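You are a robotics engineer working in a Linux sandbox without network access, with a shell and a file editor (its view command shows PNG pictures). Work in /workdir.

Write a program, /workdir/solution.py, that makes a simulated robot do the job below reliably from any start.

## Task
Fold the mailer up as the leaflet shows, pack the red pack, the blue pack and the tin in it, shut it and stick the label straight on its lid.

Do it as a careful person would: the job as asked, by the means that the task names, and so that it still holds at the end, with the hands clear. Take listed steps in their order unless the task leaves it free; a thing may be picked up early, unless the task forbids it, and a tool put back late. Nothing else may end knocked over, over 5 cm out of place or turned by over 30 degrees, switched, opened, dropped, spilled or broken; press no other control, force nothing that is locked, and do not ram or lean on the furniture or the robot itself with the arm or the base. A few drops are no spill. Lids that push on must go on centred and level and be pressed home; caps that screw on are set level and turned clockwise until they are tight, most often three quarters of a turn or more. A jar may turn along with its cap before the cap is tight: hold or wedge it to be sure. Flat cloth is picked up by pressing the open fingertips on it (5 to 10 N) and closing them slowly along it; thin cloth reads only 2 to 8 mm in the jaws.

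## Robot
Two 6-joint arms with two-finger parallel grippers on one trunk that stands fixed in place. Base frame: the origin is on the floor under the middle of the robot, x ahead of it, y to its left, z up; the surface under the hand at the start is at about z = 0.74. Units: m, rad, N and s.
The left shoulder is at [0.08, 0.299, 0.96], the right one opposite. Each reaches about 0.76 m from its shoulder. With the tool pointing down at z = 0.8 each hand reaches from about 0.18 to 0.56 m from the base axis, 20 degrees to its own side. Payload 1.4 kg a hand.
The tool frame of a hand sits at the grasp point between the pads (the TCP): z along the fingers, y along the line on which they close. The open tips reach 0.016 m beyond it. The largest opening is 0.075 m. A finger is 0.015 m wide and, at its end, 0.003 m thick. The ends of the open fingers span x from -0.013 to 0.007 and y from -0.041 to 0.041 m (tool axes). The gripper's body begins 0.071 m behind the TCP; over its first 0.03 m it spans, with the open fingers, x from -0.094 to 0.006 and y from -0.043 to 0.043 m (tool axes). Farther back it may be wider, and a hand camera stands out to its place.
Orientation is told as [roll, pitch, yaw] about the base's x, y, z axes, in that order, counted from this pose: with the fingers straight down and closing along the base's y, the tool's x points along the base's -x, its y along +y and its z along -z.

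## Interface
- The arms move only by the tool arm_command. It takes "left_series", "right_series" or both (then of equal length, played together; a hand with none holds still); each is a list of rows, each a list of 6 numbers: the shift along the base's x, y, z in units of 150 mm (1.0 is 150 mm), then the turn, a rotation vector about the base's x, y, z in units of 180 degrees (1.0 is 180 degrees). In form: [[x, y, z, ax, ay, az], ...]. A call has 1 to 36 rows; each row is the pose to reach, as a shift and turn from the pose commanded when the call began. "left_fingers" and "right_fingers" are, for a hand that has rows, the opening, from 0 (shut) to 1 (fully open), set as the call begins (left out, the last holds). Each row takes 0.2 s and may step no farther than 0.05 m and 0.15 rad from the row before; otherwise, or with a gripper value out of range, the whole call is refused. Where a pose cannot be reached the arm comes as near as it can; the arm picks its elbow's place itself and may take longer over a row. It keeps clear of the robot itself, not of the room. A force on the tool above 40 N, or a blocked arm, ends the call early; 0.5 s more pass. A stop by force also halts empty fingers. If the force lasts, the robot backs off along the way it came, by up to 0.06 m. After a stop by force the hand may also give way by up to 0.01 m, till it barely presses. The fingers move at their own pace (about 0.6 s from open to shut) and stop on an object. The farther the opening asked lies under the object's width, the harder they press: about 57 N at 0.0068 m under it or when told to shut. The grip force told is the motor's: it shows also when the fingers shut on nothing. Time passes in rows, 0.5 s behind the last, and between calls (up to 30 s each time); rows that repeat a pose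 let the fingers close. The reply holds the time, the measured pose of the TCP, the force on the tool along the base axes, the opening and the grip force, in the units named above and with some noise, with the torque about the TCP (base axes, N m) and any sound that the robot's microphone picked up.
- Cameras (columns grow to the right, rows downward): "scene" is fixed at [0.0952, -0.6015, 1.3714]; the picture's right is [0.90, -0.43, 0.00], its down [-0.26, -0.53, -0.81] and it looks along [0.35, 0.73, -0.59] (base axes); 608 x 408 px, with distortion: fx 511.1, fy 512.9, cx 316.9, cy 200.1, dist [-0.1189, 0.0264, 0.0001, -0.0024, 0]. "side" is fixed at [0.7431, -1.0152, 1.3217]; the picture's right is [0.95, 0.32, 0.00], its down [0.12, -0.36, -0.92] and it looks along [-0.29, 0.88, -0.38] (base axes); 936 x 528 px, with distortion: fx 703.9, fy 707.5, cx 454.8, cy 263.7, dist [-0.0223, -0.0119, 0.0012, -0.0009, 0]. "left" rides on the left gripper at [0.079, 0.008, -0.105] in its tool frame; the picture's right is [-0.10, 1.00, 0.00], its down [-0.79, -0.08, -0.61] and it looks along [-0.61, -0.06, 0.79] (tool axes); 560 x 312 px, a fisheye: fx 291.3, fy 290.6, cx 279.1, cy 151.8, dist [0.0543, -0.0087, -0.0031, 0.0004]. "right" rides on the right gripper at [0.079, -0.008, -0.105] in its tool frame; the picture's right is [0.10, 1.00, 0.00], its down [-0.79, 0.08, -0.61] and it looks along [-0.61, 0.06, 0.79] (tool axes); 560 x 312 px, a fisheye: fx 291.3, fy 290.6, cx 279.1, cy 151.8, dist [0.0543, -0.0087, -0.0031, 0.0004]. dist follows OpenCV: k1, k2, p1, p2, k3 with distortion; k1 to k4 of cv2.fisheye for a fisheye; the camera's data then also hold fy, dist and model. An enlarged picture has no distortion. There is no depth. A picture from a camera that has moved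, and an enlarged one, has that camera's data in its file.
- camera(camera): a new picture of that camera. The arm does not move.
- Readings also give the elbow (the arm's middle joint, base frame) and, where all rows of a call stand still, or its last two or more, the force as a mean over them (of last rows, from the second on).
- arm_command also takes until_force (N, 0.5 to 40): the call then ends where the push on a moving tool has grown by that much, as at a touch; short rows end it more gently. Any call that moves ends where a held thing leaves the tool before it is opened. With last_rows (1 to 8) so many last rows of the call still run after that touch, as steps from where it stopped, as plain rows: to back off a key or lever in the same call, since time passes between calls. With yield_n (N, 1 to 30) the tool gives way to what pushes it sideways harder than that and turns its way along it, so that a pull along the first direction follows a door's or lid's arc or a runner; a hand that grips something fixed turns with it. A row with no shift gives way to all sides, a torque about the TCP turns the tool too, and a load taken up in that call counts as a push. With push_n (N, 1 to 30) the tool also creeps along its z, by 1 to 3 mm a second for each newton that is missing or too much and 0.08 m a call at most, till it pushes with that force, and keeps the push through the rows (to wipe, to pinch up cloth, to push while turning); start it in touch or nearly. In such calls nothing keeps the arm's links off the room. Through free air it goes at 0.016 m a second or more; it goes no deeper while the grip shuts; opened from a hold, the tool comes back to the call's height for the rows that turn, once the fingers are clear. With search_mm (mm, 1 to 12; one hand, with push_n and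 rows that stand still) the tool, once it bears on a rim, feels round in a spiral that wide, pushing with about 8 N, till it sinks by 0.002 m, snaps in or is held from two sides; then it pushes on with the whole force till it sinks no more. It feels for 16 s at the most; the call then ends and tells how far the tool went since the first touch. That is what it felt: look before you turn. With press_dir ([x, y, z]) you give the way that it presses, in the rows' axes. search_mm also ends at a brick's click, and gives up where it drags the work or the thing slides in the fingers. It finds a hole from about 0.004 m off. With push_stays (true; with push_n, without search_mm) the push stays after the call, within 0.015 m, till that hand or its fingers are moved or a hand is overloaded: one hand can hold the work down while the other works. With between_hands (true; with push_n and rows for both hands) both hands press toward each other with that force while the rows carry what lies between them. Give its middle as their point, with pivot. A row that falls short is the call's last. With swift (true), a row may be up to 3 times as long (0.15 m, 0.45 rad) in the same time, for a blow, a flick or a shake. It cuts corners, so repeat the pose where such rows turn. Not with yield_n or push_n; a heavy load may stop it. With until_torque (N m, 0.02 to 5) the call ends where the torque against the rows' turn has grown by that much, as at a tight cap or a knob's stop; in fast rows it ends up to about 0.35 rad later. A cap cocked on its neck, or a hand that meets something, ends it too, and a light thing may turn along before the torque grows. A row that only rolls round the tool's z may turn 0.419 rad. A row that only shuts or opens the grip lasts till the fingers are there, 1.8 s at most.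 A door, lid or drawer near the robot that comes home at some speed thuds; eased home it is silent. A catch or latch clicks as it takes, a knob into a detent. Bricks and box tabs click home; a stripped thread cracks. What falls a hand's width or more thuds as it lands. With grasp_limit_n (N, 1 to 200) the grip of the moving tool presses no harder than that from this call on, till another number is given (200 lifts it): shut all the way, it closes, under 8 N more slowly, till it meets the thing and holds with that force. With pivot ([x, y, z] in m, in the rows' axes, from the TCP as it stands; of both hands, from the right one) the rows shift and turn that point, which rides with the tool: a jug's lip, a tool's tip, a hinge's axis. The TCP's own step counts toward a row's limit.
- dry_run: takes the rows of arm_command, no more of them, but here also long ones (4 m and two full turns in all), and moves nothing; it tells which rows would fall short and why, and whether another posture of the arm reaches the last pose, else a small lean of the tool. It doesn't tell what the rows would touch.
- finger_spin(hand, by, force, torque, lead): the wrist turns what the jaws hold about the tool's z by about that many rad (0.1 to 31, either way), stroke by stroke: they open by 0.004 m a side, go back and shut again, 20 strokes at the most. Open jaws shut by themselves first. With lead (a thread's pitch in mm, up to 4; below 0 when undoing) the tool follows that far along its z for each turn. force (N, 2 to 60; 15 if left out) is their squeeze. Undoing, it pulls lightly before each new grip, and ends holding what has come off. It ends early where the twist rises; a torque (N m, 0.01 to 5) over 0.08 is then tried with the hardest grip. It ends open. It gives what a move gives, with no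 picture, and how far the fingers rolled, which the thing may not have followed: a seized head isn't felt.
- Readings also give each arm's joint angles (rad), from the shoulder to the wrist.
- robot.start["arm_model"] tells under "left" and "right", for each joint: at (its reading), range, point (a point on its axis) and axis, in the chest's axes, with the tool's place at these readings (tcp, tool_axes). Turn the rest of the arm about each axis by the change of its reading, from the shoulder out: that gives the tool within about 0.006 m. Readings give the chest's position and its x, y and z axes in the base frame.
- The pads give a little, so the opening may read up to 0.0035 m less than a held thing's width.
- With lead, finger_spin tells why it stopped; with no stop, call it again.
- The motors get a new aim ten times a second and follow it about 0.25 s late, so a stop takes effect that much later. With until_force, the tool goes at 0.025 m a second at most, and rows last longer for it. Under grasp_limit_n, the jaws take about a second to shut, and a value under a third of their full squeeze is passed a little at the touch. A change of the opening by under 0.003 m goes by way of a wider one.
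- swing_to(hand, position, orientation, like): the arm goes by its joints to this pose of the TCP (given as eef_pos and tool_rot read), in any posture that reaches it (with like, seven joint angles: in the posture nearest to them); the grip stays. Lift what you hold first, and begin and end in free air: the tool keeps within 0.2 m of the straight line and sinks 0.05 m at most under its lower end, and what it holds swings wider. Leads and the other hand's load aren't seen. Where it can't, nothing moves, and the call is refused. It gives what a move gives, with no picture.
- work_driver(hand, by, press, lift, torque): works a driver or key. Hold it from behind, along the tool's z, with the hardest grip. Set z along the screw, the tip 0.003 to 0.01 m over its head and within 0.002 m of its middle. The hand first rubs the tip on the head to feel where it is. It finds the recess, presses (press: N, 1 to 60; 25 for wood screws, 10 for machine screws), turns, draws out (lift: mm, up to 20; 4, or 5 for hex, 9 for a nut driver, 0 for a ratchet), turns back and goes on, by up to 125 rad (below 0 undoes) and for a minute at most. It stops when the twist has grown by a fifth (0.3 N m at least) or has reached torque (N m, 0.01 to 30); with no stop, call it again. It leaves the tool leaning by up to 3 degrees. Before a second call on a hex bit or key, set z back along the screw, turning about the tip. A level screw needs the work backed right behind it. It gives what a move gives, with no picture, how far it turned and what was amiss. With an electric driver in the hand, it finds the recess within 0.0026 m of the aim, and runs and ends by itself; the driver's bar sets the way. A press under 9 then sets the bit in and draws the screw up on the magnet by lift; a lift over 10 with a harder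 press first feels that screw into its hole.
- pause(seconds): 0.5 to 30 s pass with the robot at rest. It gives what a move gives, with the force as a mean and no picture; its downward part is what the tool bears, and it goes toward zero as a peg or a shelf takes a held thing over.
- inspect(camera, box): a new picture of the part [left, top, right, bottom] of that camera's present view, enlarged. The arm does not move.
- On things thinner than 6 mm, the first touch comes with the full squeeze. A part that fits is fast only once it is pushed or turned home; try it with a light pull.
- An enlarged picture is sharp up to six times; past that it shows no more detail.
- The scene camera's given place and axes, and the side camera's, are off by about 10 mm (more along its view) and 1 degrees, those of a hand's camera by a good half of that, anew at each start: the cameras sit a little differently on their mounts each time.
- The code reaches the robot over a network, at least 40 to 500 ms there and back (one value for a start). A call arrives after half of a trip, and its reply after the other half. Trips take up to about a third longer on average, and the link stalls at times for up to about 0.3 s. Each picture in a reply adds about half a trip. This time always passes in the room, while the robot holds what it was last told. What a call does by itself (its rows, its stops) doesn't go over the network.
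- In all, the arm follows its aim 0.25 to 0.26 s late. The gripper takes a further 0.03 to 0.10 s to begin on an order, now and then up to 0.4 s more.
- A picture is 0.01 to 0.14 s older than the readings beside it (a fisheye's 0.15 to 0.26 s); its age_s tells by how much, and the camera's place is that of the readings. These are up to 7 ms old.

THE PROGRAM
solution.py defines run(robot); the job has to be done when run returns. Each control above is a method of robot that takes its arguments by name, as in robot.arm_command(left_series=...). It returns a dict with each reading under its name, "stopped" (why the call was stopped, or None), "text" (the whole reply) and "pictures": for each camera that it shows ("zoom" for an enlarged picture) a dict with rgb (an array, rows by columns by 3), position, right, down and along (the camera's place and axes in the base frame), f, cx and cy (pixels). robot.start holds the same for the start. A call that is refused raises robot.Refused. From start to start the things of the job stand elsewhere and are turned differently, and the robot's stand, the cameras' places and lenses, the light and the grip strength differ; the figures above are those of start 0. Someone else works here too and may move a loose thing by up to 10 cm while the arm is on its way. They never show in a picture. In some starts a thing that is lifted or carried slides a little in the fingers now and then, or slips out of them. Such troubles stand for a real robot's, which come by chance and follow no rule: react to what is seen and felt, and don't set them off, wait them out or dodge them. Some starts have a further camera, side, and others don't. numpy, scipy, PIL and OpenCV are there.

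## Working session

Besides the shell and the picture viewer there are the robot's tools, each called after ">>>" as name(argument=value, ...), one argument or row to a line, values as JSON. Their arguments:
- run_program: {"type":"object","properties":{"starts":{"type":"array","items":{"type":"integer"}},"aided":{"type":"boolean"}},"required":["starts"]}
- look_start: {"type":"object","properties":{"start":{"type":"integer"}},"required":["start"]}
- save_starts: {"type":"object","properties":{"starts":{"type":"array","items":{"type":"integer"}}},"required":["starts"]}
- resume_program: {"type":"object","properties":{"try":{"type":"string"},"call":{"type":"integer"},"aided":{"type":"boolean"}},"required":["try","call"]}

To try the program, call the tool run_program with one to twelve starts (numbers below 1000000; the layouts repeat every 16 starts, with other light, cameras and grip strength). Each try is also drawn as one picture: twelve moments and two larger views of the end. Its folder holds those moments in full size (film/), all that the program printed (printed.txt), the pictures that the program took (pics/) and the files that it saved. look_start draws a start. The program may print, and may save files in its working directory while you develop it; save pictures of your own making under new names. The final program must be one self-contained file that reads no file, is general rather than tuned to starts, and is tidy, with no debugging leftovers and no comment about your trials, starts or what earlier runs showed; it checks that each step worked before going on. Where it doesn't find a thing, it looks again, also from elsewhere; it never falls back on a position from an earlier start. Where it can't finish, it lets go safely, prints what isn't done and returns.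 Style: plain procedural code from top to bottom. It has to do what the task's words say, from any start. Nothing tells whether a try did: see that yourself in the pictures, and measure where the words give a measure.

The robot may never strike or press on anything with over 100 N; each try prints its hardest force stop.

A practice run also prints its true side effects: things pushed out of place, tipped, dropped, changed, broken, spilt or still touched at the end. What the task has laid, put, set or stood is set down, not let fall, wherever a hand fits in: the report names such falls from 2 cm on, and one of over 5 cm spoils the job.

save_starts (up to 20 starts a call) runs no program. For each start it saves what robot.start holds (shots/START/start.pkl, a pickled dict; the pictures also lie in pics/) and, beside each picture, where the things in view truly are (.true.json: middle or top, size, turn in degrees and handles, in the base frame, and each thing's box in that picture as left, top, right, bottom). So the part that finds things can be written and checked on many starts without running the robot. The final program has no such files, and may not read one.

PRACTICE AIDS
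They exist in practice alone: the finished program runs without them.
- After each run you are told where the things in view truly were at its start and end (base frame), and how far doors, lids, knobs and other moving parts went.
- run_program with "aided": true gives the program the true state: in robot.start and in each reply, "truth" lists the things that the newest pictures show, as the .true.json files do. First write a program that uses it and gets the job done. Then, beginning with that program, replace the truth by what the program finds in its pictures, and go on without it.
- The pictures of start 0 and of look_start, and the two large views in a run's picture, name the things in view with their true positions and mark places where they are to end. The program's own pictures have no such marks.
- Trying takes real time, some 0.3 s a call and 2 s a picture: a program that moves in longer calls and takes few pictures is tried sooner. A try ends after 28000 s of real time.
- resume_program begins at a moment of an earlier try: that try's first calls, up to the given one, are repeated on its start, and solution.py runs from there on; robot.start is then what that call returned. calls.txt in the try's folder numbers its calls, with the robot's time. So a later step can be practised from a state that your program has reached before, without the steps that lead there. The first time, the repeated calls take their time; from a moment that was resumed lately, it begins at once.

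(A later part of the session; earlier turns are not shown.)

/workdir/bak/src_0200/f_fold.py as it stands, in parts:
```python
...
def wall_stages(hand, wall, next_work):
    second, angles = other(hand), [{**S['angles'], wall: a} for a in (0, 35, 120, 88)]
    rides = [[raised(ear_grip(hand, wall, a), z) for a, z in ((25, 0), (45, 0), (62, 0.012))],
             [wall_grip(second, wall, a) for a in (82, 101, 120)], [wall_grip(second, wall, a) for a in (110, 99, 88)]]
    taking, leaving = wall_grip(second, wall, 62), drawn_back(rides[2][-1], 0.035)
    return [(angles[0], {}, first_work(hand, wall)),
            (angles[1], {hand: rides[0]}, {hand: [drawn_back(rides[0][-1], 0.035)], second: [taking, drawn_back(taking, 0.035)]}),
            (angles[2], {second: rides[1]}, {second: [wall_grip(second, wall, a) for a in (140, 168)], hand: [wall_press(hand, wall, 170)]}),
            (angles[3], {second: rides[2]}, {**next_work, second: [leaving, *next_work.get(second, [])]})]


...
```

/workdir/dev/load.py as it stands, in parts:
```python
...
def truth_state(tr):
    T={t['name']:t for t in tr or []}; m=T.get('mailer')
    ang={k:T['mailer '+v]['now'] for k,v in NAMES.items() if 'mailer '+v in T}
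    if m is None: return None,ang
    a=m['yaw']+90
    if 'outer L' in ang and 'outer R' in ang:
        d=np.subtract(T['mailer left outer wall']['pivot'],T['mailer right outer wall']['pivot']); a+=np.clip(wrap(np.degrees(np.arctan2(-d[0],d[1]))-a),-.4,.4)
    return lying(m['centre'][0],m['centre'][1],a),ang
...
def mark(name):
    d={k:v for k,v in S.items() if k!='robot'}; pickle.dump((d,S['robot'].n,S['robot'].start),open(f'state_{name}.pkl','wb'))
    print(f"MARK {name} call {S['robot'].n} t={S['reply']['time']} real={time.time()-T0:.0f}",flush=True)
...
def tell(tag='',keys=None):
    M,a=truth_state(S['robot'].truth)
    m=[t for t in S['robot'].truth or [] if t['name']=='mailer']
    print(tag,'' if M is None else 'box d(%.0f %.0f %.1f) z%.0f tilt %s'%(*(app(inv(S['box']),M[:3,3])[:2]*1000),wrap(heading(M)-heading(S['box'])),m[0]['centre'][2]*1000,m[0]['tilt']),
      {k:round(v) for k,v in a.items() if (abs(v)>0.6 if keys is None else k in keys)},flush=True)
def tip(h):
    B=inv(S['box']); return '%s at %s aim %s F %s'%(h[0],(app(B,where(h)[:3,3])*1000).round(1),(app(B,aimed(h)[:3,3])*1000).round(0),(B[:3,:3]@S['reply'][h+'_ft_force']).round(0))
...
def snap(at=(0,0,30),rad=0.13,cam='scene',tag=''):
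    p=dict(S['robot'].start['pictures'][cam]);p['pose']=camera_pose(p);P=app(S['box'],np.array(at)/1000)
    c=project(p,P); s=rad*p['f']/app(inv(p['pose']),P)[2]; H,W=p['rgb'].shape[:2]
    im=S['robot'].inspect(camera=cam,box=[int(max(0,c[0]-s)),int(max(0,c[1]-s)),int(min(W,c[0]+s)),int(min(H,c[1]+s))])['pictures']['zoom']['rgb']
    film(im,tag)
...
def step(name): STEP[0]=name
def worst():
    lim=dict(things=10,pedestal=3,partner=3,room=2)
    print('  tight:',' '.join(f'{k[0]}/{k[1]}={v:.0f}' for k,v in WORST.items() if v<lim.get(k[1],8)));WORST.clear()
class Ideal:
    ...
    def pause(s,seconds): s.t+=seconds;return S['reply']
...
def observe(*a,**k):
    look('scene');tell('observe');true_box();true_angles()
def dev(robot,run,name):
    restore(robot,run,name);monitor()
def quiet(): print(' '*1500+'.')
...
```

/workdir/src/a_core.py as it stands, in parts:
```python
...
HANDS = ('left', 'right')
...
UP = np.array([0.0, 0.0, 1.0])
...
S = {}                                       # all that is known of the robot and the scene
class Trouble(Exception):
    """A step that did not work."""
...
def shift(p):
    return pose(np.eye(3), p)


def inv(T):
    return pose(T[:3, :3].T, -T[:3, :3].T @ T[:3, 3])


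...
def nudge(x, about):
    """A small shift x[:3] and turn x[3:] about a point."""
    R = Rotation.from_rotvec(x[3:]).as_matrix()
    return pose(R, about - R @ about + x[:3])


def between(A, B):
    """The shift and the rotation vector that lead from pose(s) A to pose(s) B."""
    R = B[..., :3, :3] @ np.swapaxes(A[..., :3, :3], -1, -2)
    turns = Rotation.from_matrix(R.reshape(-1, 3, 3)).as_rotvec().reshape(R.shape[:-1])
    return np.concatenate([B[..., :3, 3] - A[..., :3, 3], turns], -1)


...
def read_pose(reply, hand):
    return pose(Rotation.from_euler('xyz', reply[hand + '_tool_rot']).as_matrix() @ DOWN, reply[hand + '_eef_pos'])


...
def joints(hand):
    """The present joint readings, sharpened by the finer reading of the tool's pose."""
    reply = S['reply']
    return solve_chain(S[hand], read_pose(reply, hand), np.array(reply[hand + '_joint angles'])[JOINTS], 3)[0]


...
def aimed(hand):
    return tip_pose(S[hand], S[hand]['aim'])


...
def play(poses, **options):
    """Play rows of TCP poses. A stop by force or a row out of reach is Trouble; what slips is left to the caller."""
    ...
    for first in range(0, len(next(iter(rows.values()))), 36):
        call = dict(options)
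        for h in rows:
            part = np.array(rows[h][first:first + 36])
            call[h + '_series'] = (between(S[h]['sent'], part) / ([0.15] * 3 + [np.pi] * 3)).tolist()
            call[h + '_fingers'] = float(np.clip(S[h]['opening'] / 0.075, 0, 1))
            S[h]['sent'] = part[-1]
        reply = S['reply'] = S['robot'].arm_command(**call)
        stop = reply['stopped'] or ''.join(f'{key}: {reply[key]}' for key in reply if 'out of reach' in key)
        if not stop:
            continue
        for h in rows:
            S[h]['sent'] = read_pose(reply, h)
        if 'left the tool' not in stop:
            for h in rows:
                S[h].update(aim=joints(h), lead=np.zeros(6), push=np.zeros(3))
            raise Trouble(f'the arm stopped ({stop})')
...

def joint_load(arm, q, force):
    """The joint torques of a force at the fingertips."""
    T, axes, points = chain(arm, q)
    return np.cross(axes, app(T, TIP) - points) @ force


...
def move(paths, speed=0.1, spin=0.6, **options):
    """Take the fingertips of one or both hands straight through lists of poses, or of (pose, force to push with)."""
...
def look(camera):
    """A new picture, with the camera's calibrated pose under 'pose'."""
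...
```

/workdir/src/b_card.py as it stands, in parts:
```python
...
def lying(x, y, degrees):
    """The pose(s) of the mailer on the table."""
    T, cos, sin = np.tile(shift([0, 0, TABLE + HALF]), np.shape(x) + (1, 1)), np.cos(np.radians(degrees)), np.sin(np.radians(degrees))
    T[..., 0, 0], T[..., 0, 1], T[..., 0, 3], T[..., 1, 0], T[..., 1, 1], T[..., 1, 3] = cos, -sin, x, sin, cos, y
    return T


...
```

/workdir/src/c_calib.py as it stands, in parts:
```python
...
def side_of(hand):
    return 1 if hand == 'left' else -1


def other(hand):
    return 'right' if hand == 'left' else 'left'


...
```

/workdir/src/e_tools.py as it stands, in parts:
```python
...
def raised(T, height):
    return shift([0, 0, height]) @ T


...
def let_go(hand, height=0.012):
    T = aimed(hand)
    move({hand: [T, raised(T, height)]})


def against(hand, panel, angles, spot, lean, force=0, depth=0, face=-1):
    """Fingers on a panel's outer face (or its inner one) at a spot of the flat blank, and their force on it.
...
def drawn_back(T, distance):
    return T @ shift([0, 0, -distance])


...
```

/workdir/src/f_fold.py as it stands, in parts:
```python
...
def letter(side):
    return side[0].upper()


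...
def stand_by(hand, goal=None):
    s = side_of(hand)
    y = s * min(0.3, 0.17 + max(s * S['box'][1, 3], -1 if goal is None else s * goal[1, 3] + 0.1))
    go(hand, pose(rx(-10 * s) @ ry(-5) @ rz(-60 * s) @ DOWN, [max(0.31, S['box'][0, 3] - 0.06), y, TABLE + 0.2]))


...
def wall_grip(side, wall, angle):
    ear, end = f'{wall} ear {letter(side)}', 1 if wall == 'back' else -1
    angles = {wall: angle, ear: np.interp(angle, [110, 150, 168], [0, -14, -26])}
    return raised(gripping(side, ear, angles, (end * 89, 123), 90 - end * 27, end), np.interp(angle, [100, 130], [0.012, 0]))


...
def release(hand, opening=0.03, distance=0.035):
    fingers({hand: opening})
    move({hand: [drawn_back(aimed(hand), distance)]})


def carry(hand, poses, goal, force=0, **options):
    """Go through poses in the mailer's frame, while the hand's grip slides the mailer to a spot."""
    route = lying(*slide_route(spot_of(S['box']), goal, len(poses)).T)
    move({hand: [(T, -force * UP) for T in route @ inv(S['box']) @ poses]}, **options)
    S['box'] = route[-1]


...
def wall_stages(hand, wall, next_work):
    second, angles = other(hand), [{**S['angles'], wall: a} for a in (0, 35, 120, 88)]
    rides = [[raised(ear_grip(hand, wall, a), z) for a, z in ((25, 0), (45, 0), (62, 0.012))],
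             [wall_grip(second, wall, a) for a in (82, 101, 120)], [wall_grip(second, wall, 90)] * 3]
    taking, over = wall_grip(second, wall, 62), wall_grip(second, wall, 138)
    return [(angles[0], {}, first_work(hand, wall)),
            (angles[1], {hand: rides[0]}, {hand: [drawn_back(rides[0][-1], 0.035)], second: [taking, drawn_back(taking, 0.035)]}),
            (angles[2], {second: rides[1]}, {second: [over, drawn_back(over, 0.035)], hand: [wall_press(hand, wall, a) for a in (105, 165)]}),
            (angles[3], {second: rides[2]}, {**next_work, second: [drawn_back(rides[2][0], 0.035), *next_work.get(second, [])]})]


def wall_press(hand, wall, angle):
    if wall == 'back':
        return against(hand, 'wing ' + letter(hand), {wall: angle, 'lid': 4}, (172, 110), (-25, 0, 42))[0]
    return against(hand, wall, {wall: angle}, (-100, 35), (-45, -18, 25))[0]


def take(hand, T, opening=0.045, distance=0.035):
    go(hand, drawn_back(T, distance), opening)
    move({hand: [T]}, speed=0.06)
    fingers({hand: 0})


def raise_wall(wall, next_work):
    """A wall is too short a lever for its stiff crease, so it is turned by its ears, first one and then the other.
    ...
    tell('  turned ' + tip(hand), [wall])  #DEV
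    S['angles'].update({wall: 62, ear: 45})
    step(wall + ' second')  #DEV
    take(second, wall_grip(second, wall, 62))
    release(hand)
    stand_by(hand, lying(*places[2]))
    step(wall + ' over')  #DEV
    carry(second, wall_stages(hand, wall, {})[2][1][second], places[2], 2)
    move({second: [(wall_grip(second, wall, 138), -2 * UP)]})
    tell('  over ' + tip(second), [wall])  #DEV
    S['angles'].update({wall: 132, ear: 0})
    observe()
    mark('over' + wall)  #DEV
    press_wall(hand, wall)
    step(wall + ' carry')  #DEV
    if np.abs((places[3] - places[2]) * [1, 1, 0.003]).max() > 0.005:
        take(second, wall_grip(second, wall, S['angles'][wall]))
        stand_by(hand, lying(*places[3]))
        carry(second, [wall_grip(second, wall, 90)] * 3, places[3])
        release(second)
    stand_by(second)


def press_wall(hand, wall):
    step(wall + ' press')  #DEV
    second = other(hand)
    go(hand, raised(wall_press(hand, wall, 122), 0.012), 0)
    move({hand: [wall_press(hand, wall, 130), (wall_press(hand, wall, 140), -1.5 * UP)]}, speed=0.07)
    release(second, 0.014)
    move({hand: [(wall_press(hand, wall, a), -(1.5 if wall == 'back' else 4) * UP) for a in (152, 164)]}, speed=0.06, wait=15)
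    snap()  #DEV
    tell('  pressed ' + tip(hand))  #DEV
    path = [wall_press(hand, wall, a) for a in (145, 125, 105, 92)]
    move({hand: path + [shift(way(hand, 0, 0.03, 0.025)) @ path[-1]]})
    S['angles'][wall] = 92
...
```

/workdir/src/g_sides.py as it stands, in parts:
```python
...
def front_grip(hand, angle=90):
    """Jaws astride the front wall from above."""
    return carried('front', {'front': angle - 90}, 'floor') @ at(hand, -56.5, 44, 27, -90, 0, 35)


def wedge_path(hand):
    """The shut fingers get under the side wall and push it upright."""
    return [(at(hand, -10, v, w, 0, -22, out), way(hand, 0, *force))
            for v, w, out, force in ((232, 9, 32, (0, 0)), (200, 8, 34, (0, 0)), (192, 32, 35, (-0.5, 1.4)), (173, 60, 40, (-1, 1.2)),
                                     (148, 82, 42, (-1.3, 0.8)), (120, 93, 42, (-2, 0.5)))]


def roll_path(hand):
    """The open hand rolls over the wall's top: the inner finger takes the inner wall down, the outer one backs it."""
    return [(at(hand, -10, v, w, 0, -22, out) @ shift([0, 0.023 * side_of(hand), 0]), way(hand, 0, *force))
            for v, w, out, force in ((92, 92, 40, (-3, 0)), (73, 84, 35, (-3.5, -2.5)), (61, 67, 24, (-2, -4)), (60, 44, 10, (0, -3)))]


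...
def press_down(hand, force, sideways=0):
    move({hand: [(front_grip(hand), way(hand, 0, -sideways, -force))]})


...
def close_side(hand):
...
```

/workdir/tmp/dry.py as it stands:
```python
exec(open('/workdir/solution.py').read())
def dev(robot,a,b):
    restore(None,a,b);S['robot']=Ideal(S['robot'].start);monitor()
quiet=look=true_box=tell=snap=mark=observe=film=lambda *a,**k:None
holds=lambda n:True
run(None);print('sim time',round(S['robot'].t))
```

View /workdir/tmp/film0.jpg

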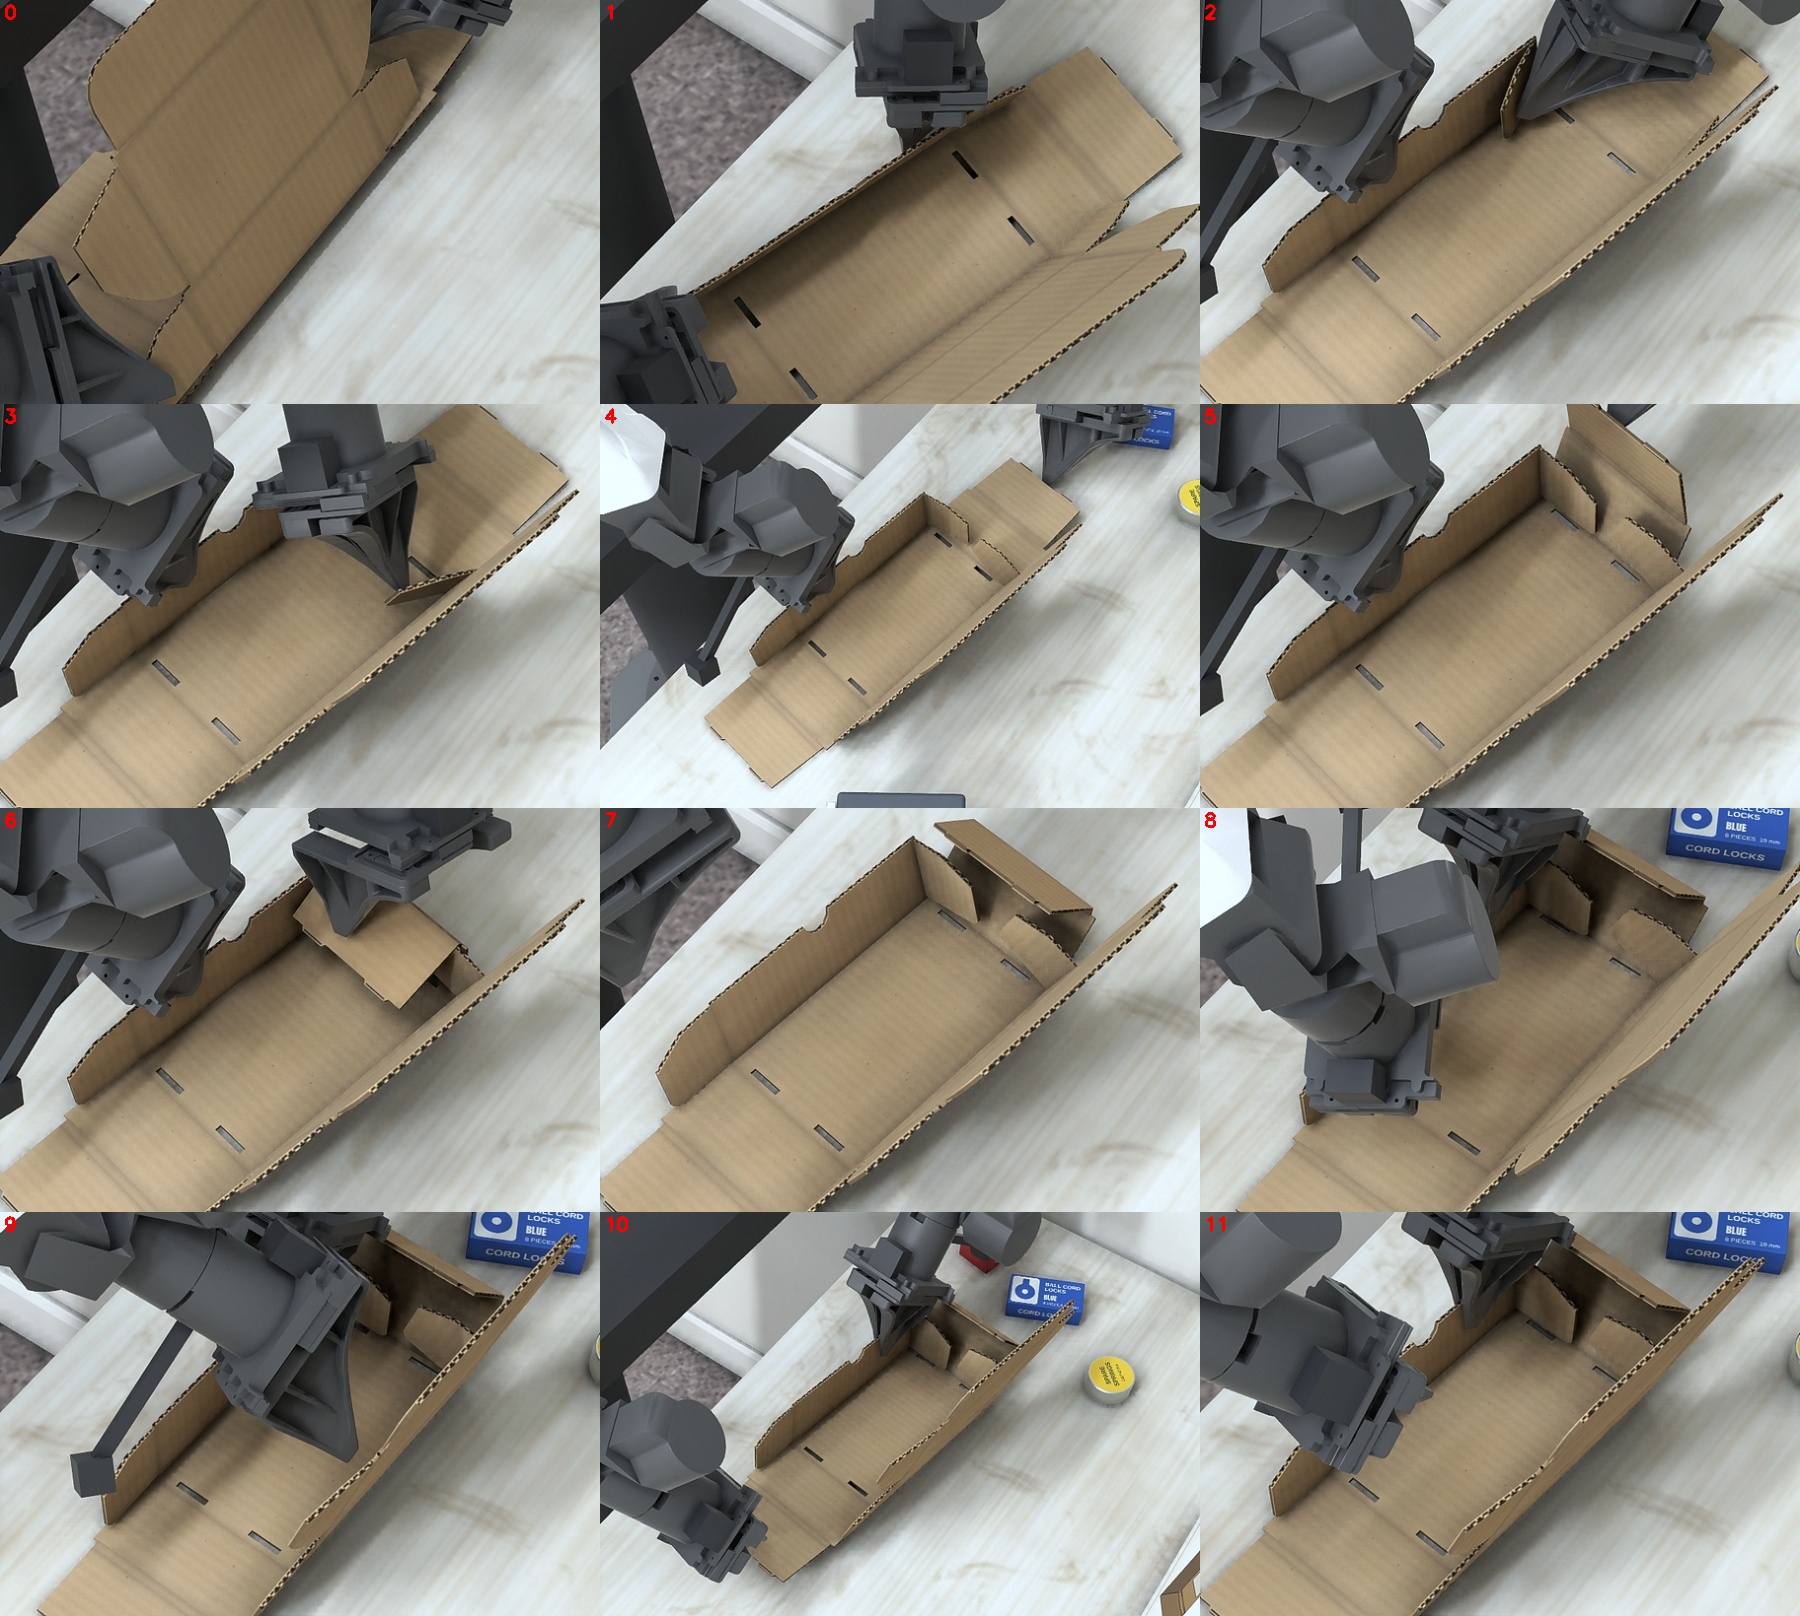

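```bash
cd /workdir; python3 - <<'E'
s=open('src/a_core.py').read()
a=s.index("        stop = reply['stopped'] or");b=s.index('def joint_load')
s=s[:a]+'''        short = ' '.join(key for key in reply if 'out of reach' in key)
        if not reply['stopped'] and not short:
            continue
        meant = {h: S[h]['sent'] for h in HANDS}
        for h in HANDS:
            if reply['stopped'] or h in short:
                S[h]['sent'] = read_pose(reply, h)
        if 'left the tool' in str(reply['stopped']):
            gaps = [np.linalg.norm(between(S[h]['sent'], np.array(rows[h][first:first + 36]))[:, :3], axis=1) for h in rows]
            first, count = first + np.max(gaps, 0).argmin(), len(next(iter(rows.values())))
            return play({h: rows.get(h, [meant[h]] * count)[first:] for h in HANDS}, **options)
        for h in HANDS:
            if S[h]['sent'] is not meant[h]:
                S[h].update(aim=joints(h), lead=np.zeros(6), push=np.zeros(3))
        raise Trouble(reply['stopped'] or short)


'''+s[b:]
open('src/a_core.py','w').write(s)
E
cat > solution.py <<'E'
exec(open('/workdir/dev/load.py').read())
def run(robot):
    dev(robot,'051_start12','overback')
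    try:
        h,s,w='left','right','back'
        seen=S['box'];G=aimed(s)@inv(wall_grip(s,w,138));S['box']=G@seen
        move({s:[(wall_grip(s,w,156),-3*UP)]});tell('156 '+tip(s))
        nominal=S['box'];observe()
        P=lambda a:against(h,'lid',{w:a},(127,45),(-25,0,30))[0]
        go(h,raised(P(140),.02),0)
        for f in (3,7,12,18):
            move({h:[(P(152),-f*UP)]},speed=.05,wait=4);look('scene');tell('f %d '%f+tip(h));look('side');tell()
        snap()
        move({h:[P(145),raised(P(140),.02)]});stand_by(h);S['box']=nominal
        move({s:[wall_grip(s,w,a) for a in(135,110,92)]});release(s);stand_by(s);observe();look('side');tell();snap()
    except Trouble as e: print('TROUBLE',STEP,e);snap()
    worst();quiet()
E
time python3 tmp/dry.py; ls shots/12/pics
```

```text
  tight:  r/pedestal=2
sim time 25
000_left.json
000_left.png
000_left.true.json
000_right.json
000_right.png
000_right.true.json
000_scene.json
000_scene.png
000_scene.true.json
000_side.json
000_side.png
000_side.true.json
real	0m1.055s
user	0m1.026s
sys	0m0.097s
```

>>> resume_program(
  try="051_start12",
  call=80,
  aided=true,
)

```text
start 12: the program ran to its end; ended at 199 s after 25 calls; force stops 0; side effects: none; picture: runs/052_start12/film.png
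truly, at the start (base frame, m): mailer middle [0.352, 0.043, 0.741], turned -74.0 degrees; red pack middle [0.355, 0.411, 0.751], turned -101.0 degrees; mailer inside top [0.356, 0.044, 0.743], turned -74.0 degrees; blue pack middle [0.44, 0.308, 0.751], turned 23.0 degrees; tin middle [0.558, 0.309, 0.75], turned 139.0 degrees; label middle [0.511, -0.24, 0.815], turned -55.0 degrees; mailer right front ear middle [0.304, -0.093, 0.741], turned to -0.0 degrees (shut 90.0, open 0.0); mailer front wall middle [0.27, 0.02, 0.741], turned to 0.0 degrees (shut 90.0, open 0.0); mailer right outer wall middle [0.387, -0.077, 0.741], turned to -0.0 degrees (shut 90.0, open 0.0); mailer right wall top middle [0.396, -0.108, 0.741], turned to 0.0 degrees (shut 90.0, open 0.0); mailer right inner wall middle [0.404, -0.139, 0.741], turned to 0.0 degrees (shut 90.0, open 0.0); mailer left inner wall middle [0.3, 0.225, 0.741], turned to 0.0 degrees (shut 90.0, open 0.0); mailer left wall top middle [0.309, 0.194, 0.741], turned to 0.0 degrees (shut 90.0, open 0.0); mailer left front ear middle [0.239, 0.133, 0.741], turned to -0.0 degrees (shut 90.0, open 0.0); mailer left outer wall middle [0.318, 0.163, 0.741], turned to -0.0 degrees (shut 90.0, open 0.0); mailer right back ear middle [0.465, -0.046, 0.741], turned to 0.0 degrees (shut 90.0, open 0.0)
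truly, at the end (base frame, m): mailer middle [0.381, 0.027, 0.741], turned -99.0 degrees; red pack middle [0.355, 0.411, 0.751], turned -101.0 degrees; mailer inside top [0.385, 0.027, 0.743], turned -99.0 degrees; blue pack middle [0.446, 0.364, 0.751], turned 26.0 degrees; tin middle [0.558, 0.309, 0.75], turned 139.0 degrees; label middle [0.511, -0.24, 0.815], turned -55.0 degrees; mailer right lid wing middle [0.432, -0.088, 0.855], turned to 0.0 degrees (shut 90.0, open 0.0); mailer left lid wing middle [0.466, 0.12, 0.855], turned to 0.0 degrees (shut 90.0, open 0.0); mailer tuck flap middle [0.458, 0.015, 0.934], turned to 0.0 degrees (shut 90.0, open 0.0); mailer right inner wall middle [0.35, -0.159, 0.742], turned to 0.1 degrees (shut 90.0, open 0.0); mailer right wall top middle [0.355, -0.128, 0.742], turned to 0.3 degrees (shut 90.0, open 0.0); mailer left front ear middle [0.317, 0.157, 0.743], turned to 1.1 degrees (shut 90.0, open 0.0); mailer right back ear middle [0.423, -0.098, 0.769], turned to -5.7 degrees (shut 90.0, open 0.0); mailer right outer wall middle [0.36, -0.096, 0.742], turned to 0.2 degrees (shut 90.0, open 0.0); mailer right front ear middle [0.279, -0.075, 0.743], turned to 1.2 degrees (shut 90.0, open 0.0); mailer lid middle [0.449, 0.016, 0.854], turned to 0.6 degrees (shut 90.0, open 0.0)
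truly, parts that move: mailer right front ear turns from 90 (shut) to 0 (open) degrees: -0 at the start, -0 to 5.5 on the way, 1.2 at the end; mailer front wall turns from 90 (shut) to 0 (open) degrees: 0 at the start, 0 to 9.7 on the way, 5.1 at the end; mailer right outer wall turns from 90 (shut) to 0 (open) degrees: -0 at the start, -0.2 to 5.7 on the way, 0.2 at the end; mailer right wall top turns from 90 (shut) to 0 (open) degrees: 0 at the start, 0 to 0.3 on the way, 0.3 at the end; mailer right inner wall turns from 90 (shut) to 0 (open) degrees: 0 at the start, 0 to 0.1 on the way, 0.1 at the end; mailer left inner wall turns from 90 (shut) to 0 (open) degrees: 0 at the start, 0 to 0 on the way, -0 at the end; mailer left wall top turns from 90 (shut) to 0 (open) degrees: 0 at the start, 0 to 0 on the way, -0 at the end; mailer left front ear turns from 90 (shut) to 0 (open) degrees: -0 at the start, -0 to 1.1 on the way, 1.1 at the end
 'lid': 7, 'back ear L': -24, 'outer L': 1, 'back ear R': -17, 'outer R': 2}
 box d(1 1 -1.3) z747 tilt 5 {'back': 146, 'lid': 7, 'back ear L': -24, 'outer L': 1, 'back ear R': -17, 'outer R': 2}
f 12 l at [ 5.5 45.7 42.5] aim [-3. 45. 38.] F [-1.  1. 16.] box d(1 -0 -1.6) z745 tilt 4 {'back': 147, 'lid': 9, 'back ear L': -25, 'outer L': 1, 'back ear R': -18, 'outer R': 1}
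 box d(1 -0 -1.6) z745 tilt 3 {'back': 147, 'lid': 9, 'back ear L': -25, 'outer L': 1, 'back ear R': -18, 'outer R': 1}
f 18 l at [ 6.9 44.3 37.6] aim [-3. 45. 38.] F [ 1.  2. 19.] box d(-0 -1 -2.8) z741 tilt 0 {'back': 147, 'lid': 11, 'back ear L': -27, 'outer L': 1, 'back ear R': -20, 'outer R': 1}
 box d(-0 -1 -2.8) z741 tilt 0 {'back': 147, 'lid': 11, 'back ear L': -28, 'outer L': 1, 'back ear R': -20, 'outer R': 1}
observe box d(1 2 -3.0) z741 tilt 0 {'front ear L': 1, 'front ear R': 1, 'back ear R': -6}
 box d(-3 3 0.6) z741 tilt 0 {'front ear L': 1, 'front ear R': 1, 'back ear R': -6}
  tight:  r/pedestal=2
                                                                                                                                                                                                                                                                                                                                                                                                                                                                                                                                                                                                                                                                                                                                                                                                                                                                                                                                                                                                                                                                                                                                                                                                                                                                                                                                                                                                                                                                                                                                                            .
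```

```bash
cd /workdir; ./log
```

```text
156 r at [23.3 -111.1 38.1] aim [31 -122 22] F [0 -4 10] box d(-27 6 4.0) z751 tilt 10 {front:10 back:142 feR:1 beR:-12 outer R:2}
observe box d(-26 6 4.0) z751 tilt 9 {front:9 back:143 feR:1 beR:-13 outer R:2}
f 3 l at [4.6 45.8 46.7] aim [-3 45 38] F [1 3 8] box d(1 1 -1.0) z747 tilt 6 {back:146 lid:6 beL:-23 outer L:1 beR:-16 outer R:2}
 box d(1 1 -1.0) z747 tilt 6 {back:146 lid:6 beL:-23 outer L:1 beR:-16 outer R:2}
f 7 l at [5.2 45.9 45.3] aim [-3 45 38] F [1 3 12] box d(1 1 -1.3) z747 tilt 5 {back:146 lid:7 beL:-24 outer L:1 beR:-17 outer R:2}
 box d(1 1 -1.3) z747 tilt 5 {back:146 lid:7 beL:-24 outer L:1 beR:-17 outer R:2}
f 12 l at [5.5 45.7 42.5] aim [-3 45 38] F [-1 1 16] box d(1 -0 -1.6) z745 tilt 4 {back:147 lid:9 beL:-25 outer L:1 beR:-18 outer R:1}
 box d(1 -0 -1.6) z745 tilt 3 {back:147 lid:9 beL:-25 outer L:1 beR:-18 outer R:1}
f 18 l at [6.9 44.3 37.6] aim [-3 45 38] F [1 2 19] box d(-0 -1 -2.8) {back:147 lid:11 beL:-27 outer L:1 beR:-20 outer R:1}
 box d(-0 -1 -2.8) {back:147 lid:11 beL:-28 outer L:1 beR:-20 outer R:1}
observe box d(1 2 -3.0) {feL:1 feR:1 beR:-6}
 box d(-3 3 0.6) {feL:1 feR:1 beR:-6}
 tight:r/pedestal=2
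02:13
```

```bash
cd /workdir; python3 - <<'E'
s=open('src/f_fold.py').read()
s=s.replace("[wall_grip(second, wall, 90)] * 3]\n    taking, over = wall_grip(second, wall, 62), wall_grip(second, wall, 138)",
"[wall_grip(second, wall, a) for a in (112, 102, 92)]]\n    taking, pressing = wall_grip(second, wall, 62), {hand: [back_press(hand)]} if wall == 'back' else {}")
s=s.replace("{second: [over, drawn_back(over, 0.035)], hand: [wall_press(hand, wall, a) for a in (105, 165)]}","{second: [wall_grip(second, wall, a) for a in (135, 152)], **pressing}")
s=s.replace("drawn_back(rides[2][0], 0.035)","drawn_back(rides[2][-1], 0.035)")
a=s.index('def wall_press');b=s.index('def take(')
s=s[:a]+'''def back_press(hand):
    return at(hand, -25, 45, 42, -25, 0, 28)


'''+s[b:]
a=s.index("    move({second: [(wall_grip(second, wall, 138)")
s=s[:a]+'''    mark('over' + wall)  #DEV
    finish_wall(hand, wall, places)


def finish_wall(hand, wall, places):
    second = other(hand)
    move({second: [(wall_grip(second, wall, a), -3 * UP) for a in (135, 152)]}, wait=20 * (wall == 'front'))
    tell('  over ' + tip(second), [wall])  #DEV
    S['angles'].update({wall: 140, f'{wall} ear {letter(hand)}': 0})
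    if wall == 'back':
        go(hand, raised(back_press(hand), 0.05), 0)
        move({hand: [raised(back_press(hand), 0.015), (back_press(hand), -8 * UP)]}, speed=0.06, wait=25)
        look('scene');tell('  pressed ' + tip(hand) + tip(second))  #DEV
        let_go(hand, 0.05)
        stand_by(hand, lying(*places[3]))
    move({second: [wall_grip(second, wall, a) for a in (135, 120)]})
    S['angles'][wall] = 84
    step(wall + ' carry')  #DEV
    carry(second, wall_stages(hand, wall, {})[3][1][second], places[3])
    release(second)
    stand_by(second)
'''
open('src/f_fold.py','w').write(s)
E
cat > solution.py <<'E'
exec(open('/workdir/dev/load.py').read())
def run(robot):
    dev(robot,'051_start12','overback')
    try:
        h,s,w='left','right','back'
        seen=S['box'];G=aimed(s)@inv(wall_grip(s,w,138));S['box']=G@seen
        finish_wall(h,w,[0,0,0,np.array([.36,.02,-24])]);observe();mark('back')
        raise_wall('front',lambda:{'right':[front_grip('right')]});observe();mark('front')
        close_side('left');observe();snap();mark('left')
    except Trouble as e: print('TROUBLE',STEP,e);snap()
    worst();quiet()
E
time python3 tmp/dry.py
```

```text
   plan front plan left 16 [  0.36   0.02 -24.  ] [ 0.36  0.05 12.  ] [0.33 0.1  6.  ] [0.33 0.1  6.  ]
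   plan side hold left 17 [0.33 0.1  6.  ] [ 0.38 -0.    0.  ]
  tight: front pry l/partner=1 back ear l/partner=1
sim time 164
real	0m12.593s
user	0m12.128s
sys	0m0.521s
```

>>> resume_program(
  try="051_start12",
  call=80,
  aided=true,
)

```text
start 12: the program ran to its end; ended at 367 s after 85 calls; force stops 0; side effects: none; picture: runs/053_start12/film.png
truly, at the start (base frame, m): mailer middle [0.352, 0.043, 0.741], turned -74.0 degrees; red pack middle [0.355, 0.411, 0.751], turned -101.0 degrees; mailer inside top [0.356, 0.044, 0.743], turned -74.0 degrees; blue pack middle [0.44, 0.308, 0.751], turned 23.0 degrees; tin middle [0.558, 0.309, 0.75], turned 139.0 degrees; label middle [0.511, -0.24, 0.815], turned -55.0 degrees; mailer right front ear middle [0.304, -0.093, 0.741], turned to -0.0 degrees (shut 90.0, open 0.0); mailer front wall middle [0.27, 0.02, 0.741], turned to 0.0 degrees (shut 90.0, open 0.0); mailer right outer wall middle [0.387, -0.077, 0.741], turned to -0.0 degrees (shut 90.0, open 0.0); mailer right wall top middle [0.396, -0.108, 0.741], turned to 0.0 degrees (shut 90.0, open 0.0); mailer right inner wall middle [0.404, -0.139, 0.741], turned to 0.0 degrees (shut 90.0, open 0.0); mailer left inner wall middle [0.3, 0.225, 0.741], turned to 0.0 degrees (shut 90.0, open 0.0); mailer left wall top middle [0.309, 0.194, 0.741], turned to 0.0 degrees (shut 90.0, open 0.0); mailer left front ear middle [0.239, 0.133, 0.741], turned to -0.0 degrees (shut 90.0, open 0.0); mailer left outer wall middle [0.318, 0.163, 0.741], turned to -0.0 degrees (shut 90.0, open 0.0); mailer right back ear middle [0.465, -0.046, 0.741], turned to 0.0 degrees (shut 90.0, open 0.0)
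truly, at the end (base frame, m): mailer middle [0.375, 0.027, 0.741], turned -89.0 degrees; red pack middle [0.355, 0.411, 0.751], turned -101.0 degrees; mailer inside top [0.379, 0.027, 0.743], turned -89.0 degrees; blue pack middle [0.446, 0.364, 0.751], turned 26.0 degrees; tin middle [0.558, 0.309, 0.75], turned 139.0 degrees; label middle [0.511, -0.24, 0.815], turned -55.0 degrees; mailer left inner wall middle [0.373, 0.136, 0.808], turned to 65.6 degrees (shut 90.0, open 0.0); mailer left wall top middle [0.373, 0.16, 0.79], turned to 32.0 degrees (shut 90.0, open 0.0); mailer right lid wing middle [0.457, -0.078, 0.853], turned to 0.0 degrees (shut 90.0, open 0.0); mailer left lid wing middle [0.454, 0.133, 0.853], turned to 0.0 degrees (shut 90.0, open 0.0); mailer right front ear middle [0.315, -0.092, 0.769], turned to -2.1 degrees (shut 90.0, open 0.0); mailer left front ear middle [0.338, 0.118, 0.772], turned to 90.3 degrees (shut 90.0, open 0.0); mailer left outer wall middle [0.373, 0.141, 0.764], turned to 50.6 degrees (shut 90.0, open 0.0); mailer right inner wall middle [0.378, -0.163, 0.744], turned to 0.3 degrees (shut 90.0, open 0.0); mailer right wall top middle [0.377, -0.131, 0.742], turned to 1.3 degrees (shut 90.0, open 0.0); mailer left back ear middle [0.412, 0.12, 0.774], turned to 87.7 degrees (shut 90.0, open 0.0)
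truly, parts that move: mailer right front ear turns from 90 (shut) to 0 (open) degrees: -0 at the start, -15.3 to 6.3 on the way, -2.1 at the end; mailer front wall turns from 90 (shut) to 0 (open) degrees: 0 at the start, 0 to 142.9 on the way, 81.9 at the end; mailer right outer wall turns from 90 (shut) to 0 (open) degrees: -0 at the start, -0 to 2.7 on the way, 0.8 at the end; mailer right wall top turns from 90 (shut) to 0 (open) degrees: 0 at the start, 0 to 2.2 on the way, 1.3 at the end; mailer right inner wall turns from 90 (shut) to 0 (open) degrees: 0 at the start, 0 to 0.3 on the way, 0.3 at the end; mailer left inner wall turns from 90 (shut) to 0 (open) degrees: 0 at the start, -0.2 to 124.8 on the way, 65.6 at the end; mailer left wall top turns from 90 (shut) to 0 (open) degrees: 0 at the start, -1 to 65.3 on the way, 32 at the end; mailer left front ear turns from 90 (shut) to 0 (open) degrees: -0 at the start, -15.2 to 159 on the way, 90.3 at the end
71.] F [-2.  3.  2.] box d(-3 -2 0.2) z741 tilt 0 {'outer L': 90, 'top L': 36, 'inner L': 13}
  roll l at [-15.4  77.5  55.9] aim [-10.  82.  58.] F [-3.  1.  3.] box d(-3 -2 0.2) z741 tilt 0 {'outer L': 90, 'top L': 65, 'inner L': 21}
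  roll l at [-11.   75.7  39.2] aim [-10.  83.  40.] F [-2. -0.  2.] box d(-3 -1 0.2) z741 tilt 0 {'outer L': 87, 'top L': 56, 'inner L': 68}
  down l at [-9.6 78.8 31.9] aim [-10.  84.  22.] F [-3.  4. 10.] box d(-3 -1 0.2) z741 tilt 0 {'outer L': 88, 'top L': 49, 'inner L': 95}
  pinched 8.8 box d(-3 -1 0.2) z741 tilt 0 {'outer L': 91, 'top L': 53, 'inner L': 125}
  released box d(-3 0 0.5) z742 tilt 0 {'front': 90, 'front ear L': 90, 'back ear L': 88, 'outer L': 59, 'top L': 34, 'inner L': 71, 'front ear R': -2, 'outer R': 1, 'top R': 1}
observe box d(-2 2 0.6) z741 tilt 0 {'front ear L': 90, 'back ear L': 88, 'outer L': 51, 'top L': 32, 'inner L': 66, 'front ear R': -2, 'top R': 1}
MARK left call 165 t=365.9 real=329
  tight: back ear l/partner=-1
                                                                                                                                                                                                                                                                                                                                                                                                                                                                                                                                                                                                                                                                                                                                                                                                                                                                                                                                                                                                                                                                                                                                                                                                                                                                                                                                                                                                                                                                                                                                                            .
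```

```bash
cd /workdir; ./log
```

```text
 over r at [24.7 -114.4 32.5] aim [32 -122 22] F [0 -2 8] box d(-24 3 3.0) z748 tilt 6 {back:142}
 pressed l at [-25.8 45 45 ] aim [-25 45 42] F [-0 0 10]r at [25.8 -117 27.3] aim [32 -122 22] F [2 -1 8] box d(-22 2 1.8) z744 tilt 3 {back:145 lid:12 beL:-22 beR:-15 outer R:1}
observe box d(-10 -7 3.0) {back:84 lid:1 feL:1 feR:1 beR:-2}
MARK back call 92 t=191.8 real=45
 plan front plan left 12 [0.35 0.02 -21.61] [0.36 0.05 12 ] [0.33 0.1 6 ] [0.33 0.1 6 ]
 hold r at [-21.6 -74.3 4.6] aim [-20 -75 5] F [-1 -5 21] box d(-2 3 0.6) {}
 engaged 0.4 l at [-77.9 147.2 0.3] aim [-78 146 -1] F [1 10 5] box d(-1 3 0.2) {}
 lifted l at [-82.1 132.3 35 ] aim [-78 135 33] F [-1 5 2] box d(-4 4 1.5) {feL:40 top L:1 inner L:1 feR:1 beR:-2}
 turned l at [-39.5 102.7 52.9] aim [-53 111 46] F [0 -4 6] box d(4 -12 -5.0) z753 tilt 9 {front:46}
MARK overfront call 120 t=265.2 real=158
 over r at [-24.4 -118.2 29.3] aim [-32 -122 22] F [-3 0 5] box d(8 5 4.0) z750 tilt 6 {front:143}
observe box d(-8 -2 3.0) {beL:-2 inner L:1 feR:-2 beR:-2}
MARK front call 127 t=282.4 real=178
 plan side hold left 18 [0.32 0.09 8.39] [0.38 0.02 0 ]
 carried r at [-57.3 -44.8 26.9] aim [-57 -44 27] F [0 2 -0] box d(-4 4 1.4) z742 {front:90 back:78 feL:-2 feR:-2 beR:-2 outer R:1}
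observe box d(-5 3 1.0) z742 {front:90 back:78 feL:-2 feR:-2 beR:-2 outer R:1}
 ear l at [-37.4 59.9 18.7] aim [-37 59 20] F [-0 0 1] box d(-2 3 0.5) {front:90 back:78 feL:159 beL:-2 top L:1 inner L:1 feR:-2 outer R:1}
 ear l at [39.2 62 19.8] aim [39 58 20] F [-2 1 1] box d(-2 2 0.8) {front:90 back:75 feL:90 beL:155 top L:1 feR:-2 outer R:1}
MARK earsL call 142 t=330.4 real=258
 tilted r at [-58.3 -49.5 33.3] aim [-57 -47 32] F [1 2 2] box d(-5 1 1.0) z752 tilt 5 {front:90 back:75 top L:1 inner L:1 feR:-2 beR:-3 outer R:3 top R:2}
 before wedge l at [-10.3 203.1 6.5] aim [-10 200 8] F [0 2 1] box d(-4 -2 0.5) z742 {front:90 back:75 feL:80 beL:90 outer L:8 top L:5 inner L:4 feR:-2 outer R:1 top R:1}
 wedged l at [-12.7 116.6 95.5] aim [-10 120 93] F [1 2 -0] box d(-3 -2 0.2) {front:90 feL:88 beL:90 outer L:69 top L:13 inner L:6 feR:-2 outer R:1 top R:1}
 roll l at [-13.9 100.8 83 ] aim [-10 110 77] F [-1 1 2] box d(-3 -2 0.2) {outer L:90 top L:11 inner L:5}
 roll l at [-15.5 84.5 71.6] aim [-10 92 71] F [-2 3 2] box d(-3 -2 0.2) {outer L:90 top L:36 inner L:13}
 roll l at [-15.4 77.5 55.9] aim [-10 82 58] F [-3 1 3] box d(-3 -2 0.2) {outer L:90 top L:65 inner L:21}
 roll l at [-11 75.7 39.2] aim [-10 83 40] F [-2 -0 2] box d(-3 -1 0.2) {outer L:87 top L:56 inner L:68}
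 down l at [-9.6 78.8 31.9] aim [-10 84 22] F [-3 4 10] box d(-3 -1 0.2) {outer L:88 top L:49 inner L:95}
 pinched 8.8 box d(-3 -1 0.2) {outer L:91 top L:53 inner L:125}
 released box d(-3 0 0.5) z742 {front:90 feL:90 beL:88 outer L:59 top L:34 inner L:71 feR:-2 outer R:1 top R:1}
observe box d(-2 2 0.6) {feL:90 beL:88 outer L:51 top L:32 inner L:66 feR:-2 top R:1}
MARK left call 165 t=365.9 real=329
 tight:bel/partner=-1
02:20
```

```bash
cd /workdir; python3 - <<'E'
import json
for t in json.load(open('shots/12/pics/000_scene.true.json'))['things']:
    if any(k in t['name'] for k in('back ear','inner','inside','label')) or t['name']=='mailer': print(t)
E
```

```text
{'name': 'mailer', 'centre': [0.352, 0.043, 0.741], 'size': [0.191, 0.113, 0.003], 'yaw': -74.0, 'tilt': 0, 'foot_top_z': [0.74, 0.743], 'box': [258, 145, 334, 224]}
{'name': 'mailer inside', 'top': [0.356, 0.044, 0.743], 'size': [0.147, 0.086], 'yaw': -74.0}
{'name': 'label', 'centre': [0.511, -0.24, 0.815], 'size': [0.06, 0.088, 0.0], 'yaw': -55.0, 'tilt': 0, 'foot_top_z': [0.814, 0.816], 'box': [247, 293, 297, 325]}
{'name': 'mailer right inner wall', 'centre': [0.404, -0.139, 0.741], 'handles': [[0.41, -0.159, 0.741]], 'moves': 'turns', 'axis': [-0.96, -0.28, 0.0], 'pivot': [0.396, -0.111, 0.741], 'now': 0.0, 'shut_open': [90.0, 0.0], 'box': [239, 234, 293, 271]}
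{'name': 'mailer left inner wall', 'centre': [0.3, 0.225, 0.741], 'handles': [[0.294, 0.245, 0.741]], 'moves': 'turns', 'axis': [0.96, 0.28, 0.0], 'pivot': [0.308, 0.198, 0.741], 'now': 0.0, 'shut_open': [90.0, 0.0], 'box': [301, 111, 347, 138]}
{'name': 'mailer right back ear', 'centre': [0.465, -0.046, 0.741], 'handles': [[0.467, -0.066, 0.741]], 'moves': 'turns', 'axis': [-0.96, -0.28, 0.0], 'pivot': [0.461, -0.022, 0.741], 'now': 0.0, 'shut_open': [90.0, 0.0], 'box': [300, 224, 330, 249]}
```

```bash
cd /workdir; python3 - <<'E'
s=open('dev/load.py').read()
s=s.replace("    a=m['yaw']+90\n","""    a=m['yaw']+90;U=rz(a)[:,0]
    for w,e in(('back',1),('front',-1)):
        for n,k in(('left',1),('right',-1)):
            for p in(w+' ear',)+(('lid wing',) if e>0 else()):
                t=T.get(f'mailer {n} {p}')
                if t and w not in ang: x=np.array(t['axis'])*k*e;ang[w]=np.degrees(np.arctan2(x[2],e*x@U))-(ang.get('lid',0) if 'wing' in p else 0)
""")
open('dev/load.py','w').write(s)
E
cat > solution.py <<'E'
exec(open('/workdir/dev/load.py').read())
def run(robot):
    dev(robot,'053_start12','earsL')
    try:
        h=hand='left';holder='right';path=wedge_path(h);K=['front','back','outer L','top L','inner L']
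        go(hand, path[0][0])
        tilt = nudge(np.r_[0, 0, 0, S['box'][:3, 0] * side_of(hand) * 0.1], at(holder, 0, 96, 0)[:3, 3])
        move({holder: [front_grip(holder), tilt @ front_grip(holder)]})
        move({hand: path[1:2]}, speed=0.06);press_down(holder, 12, 2)
        move({hand: path[2:]},wait=5);tell('wedged',K)
        move({hand:[p[0] for p in path[-2:1:-1]]+[at(h,-10,235,30,0,-22,35)]});S['angles']['outer L']=40;observe()
        P=lambda a:against(hand,'wing L',{'back':a,'lid':0},(180,118),(-25,0,45))[0]
        go(h,shift(way(h,0,.03,0))@P(64));move({h:[P(64),P(96)]},wait=10);tell('pushed '+tip(h),K)
        move({h:[P(66)]},speed=.2)
        for s in(0,.5,1,3,6,10):
            if s:S['reply']=S['robot'].pause(seconds=s)
            tell('t %.1f'%S['reply']['time'],K)
        move({h:[P(96),P(80),shift(way(h,0,.03,0))@P(80)]})
        go(h,at(h,-10,205,50,0,-22,38));move({h:path[3:]});tell('t %.1f'%S['reply']['time'],K)
        S[hand]['opening'] = 0.046
        for p in roll_path(hand)[:3]:
            move({hand: [p]}, speed=0.06);tell('  roll ' + tip(hand), K)
        mark('half')
        move({hand: roll_path(hand)[3:]}, speed=0.06);tell('  roll ' + tip(hand), K)
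        S[hand]['opening'] = 0.034
        move({hand: [(at(hand, -10, 84, 22, 0, -22), -3 * UP)]}, speed=0.05);tell('  down ' + tip(hand), K)
        for o in(.02,.012,.008):
            S[hand]['opening'] = o
            move({hand: [(at(hand, -10, 97.3-500*o, 20, 0, -22), -2 * UP)]}, wait=4)
            tell('  pinched %.1f' % (S['reply'][hand + '_width'] * 1000)+tip(h), K)
        snap()
    except Trouble as e: print('TROUBLE',STEP,e);snap()
    worst();quiet()
E
time python3 tmp/dry.py
```

```text
  tight: 
sim time 61
real	0m1.237s
user	0m1.135s
sys	0m0.124s
```

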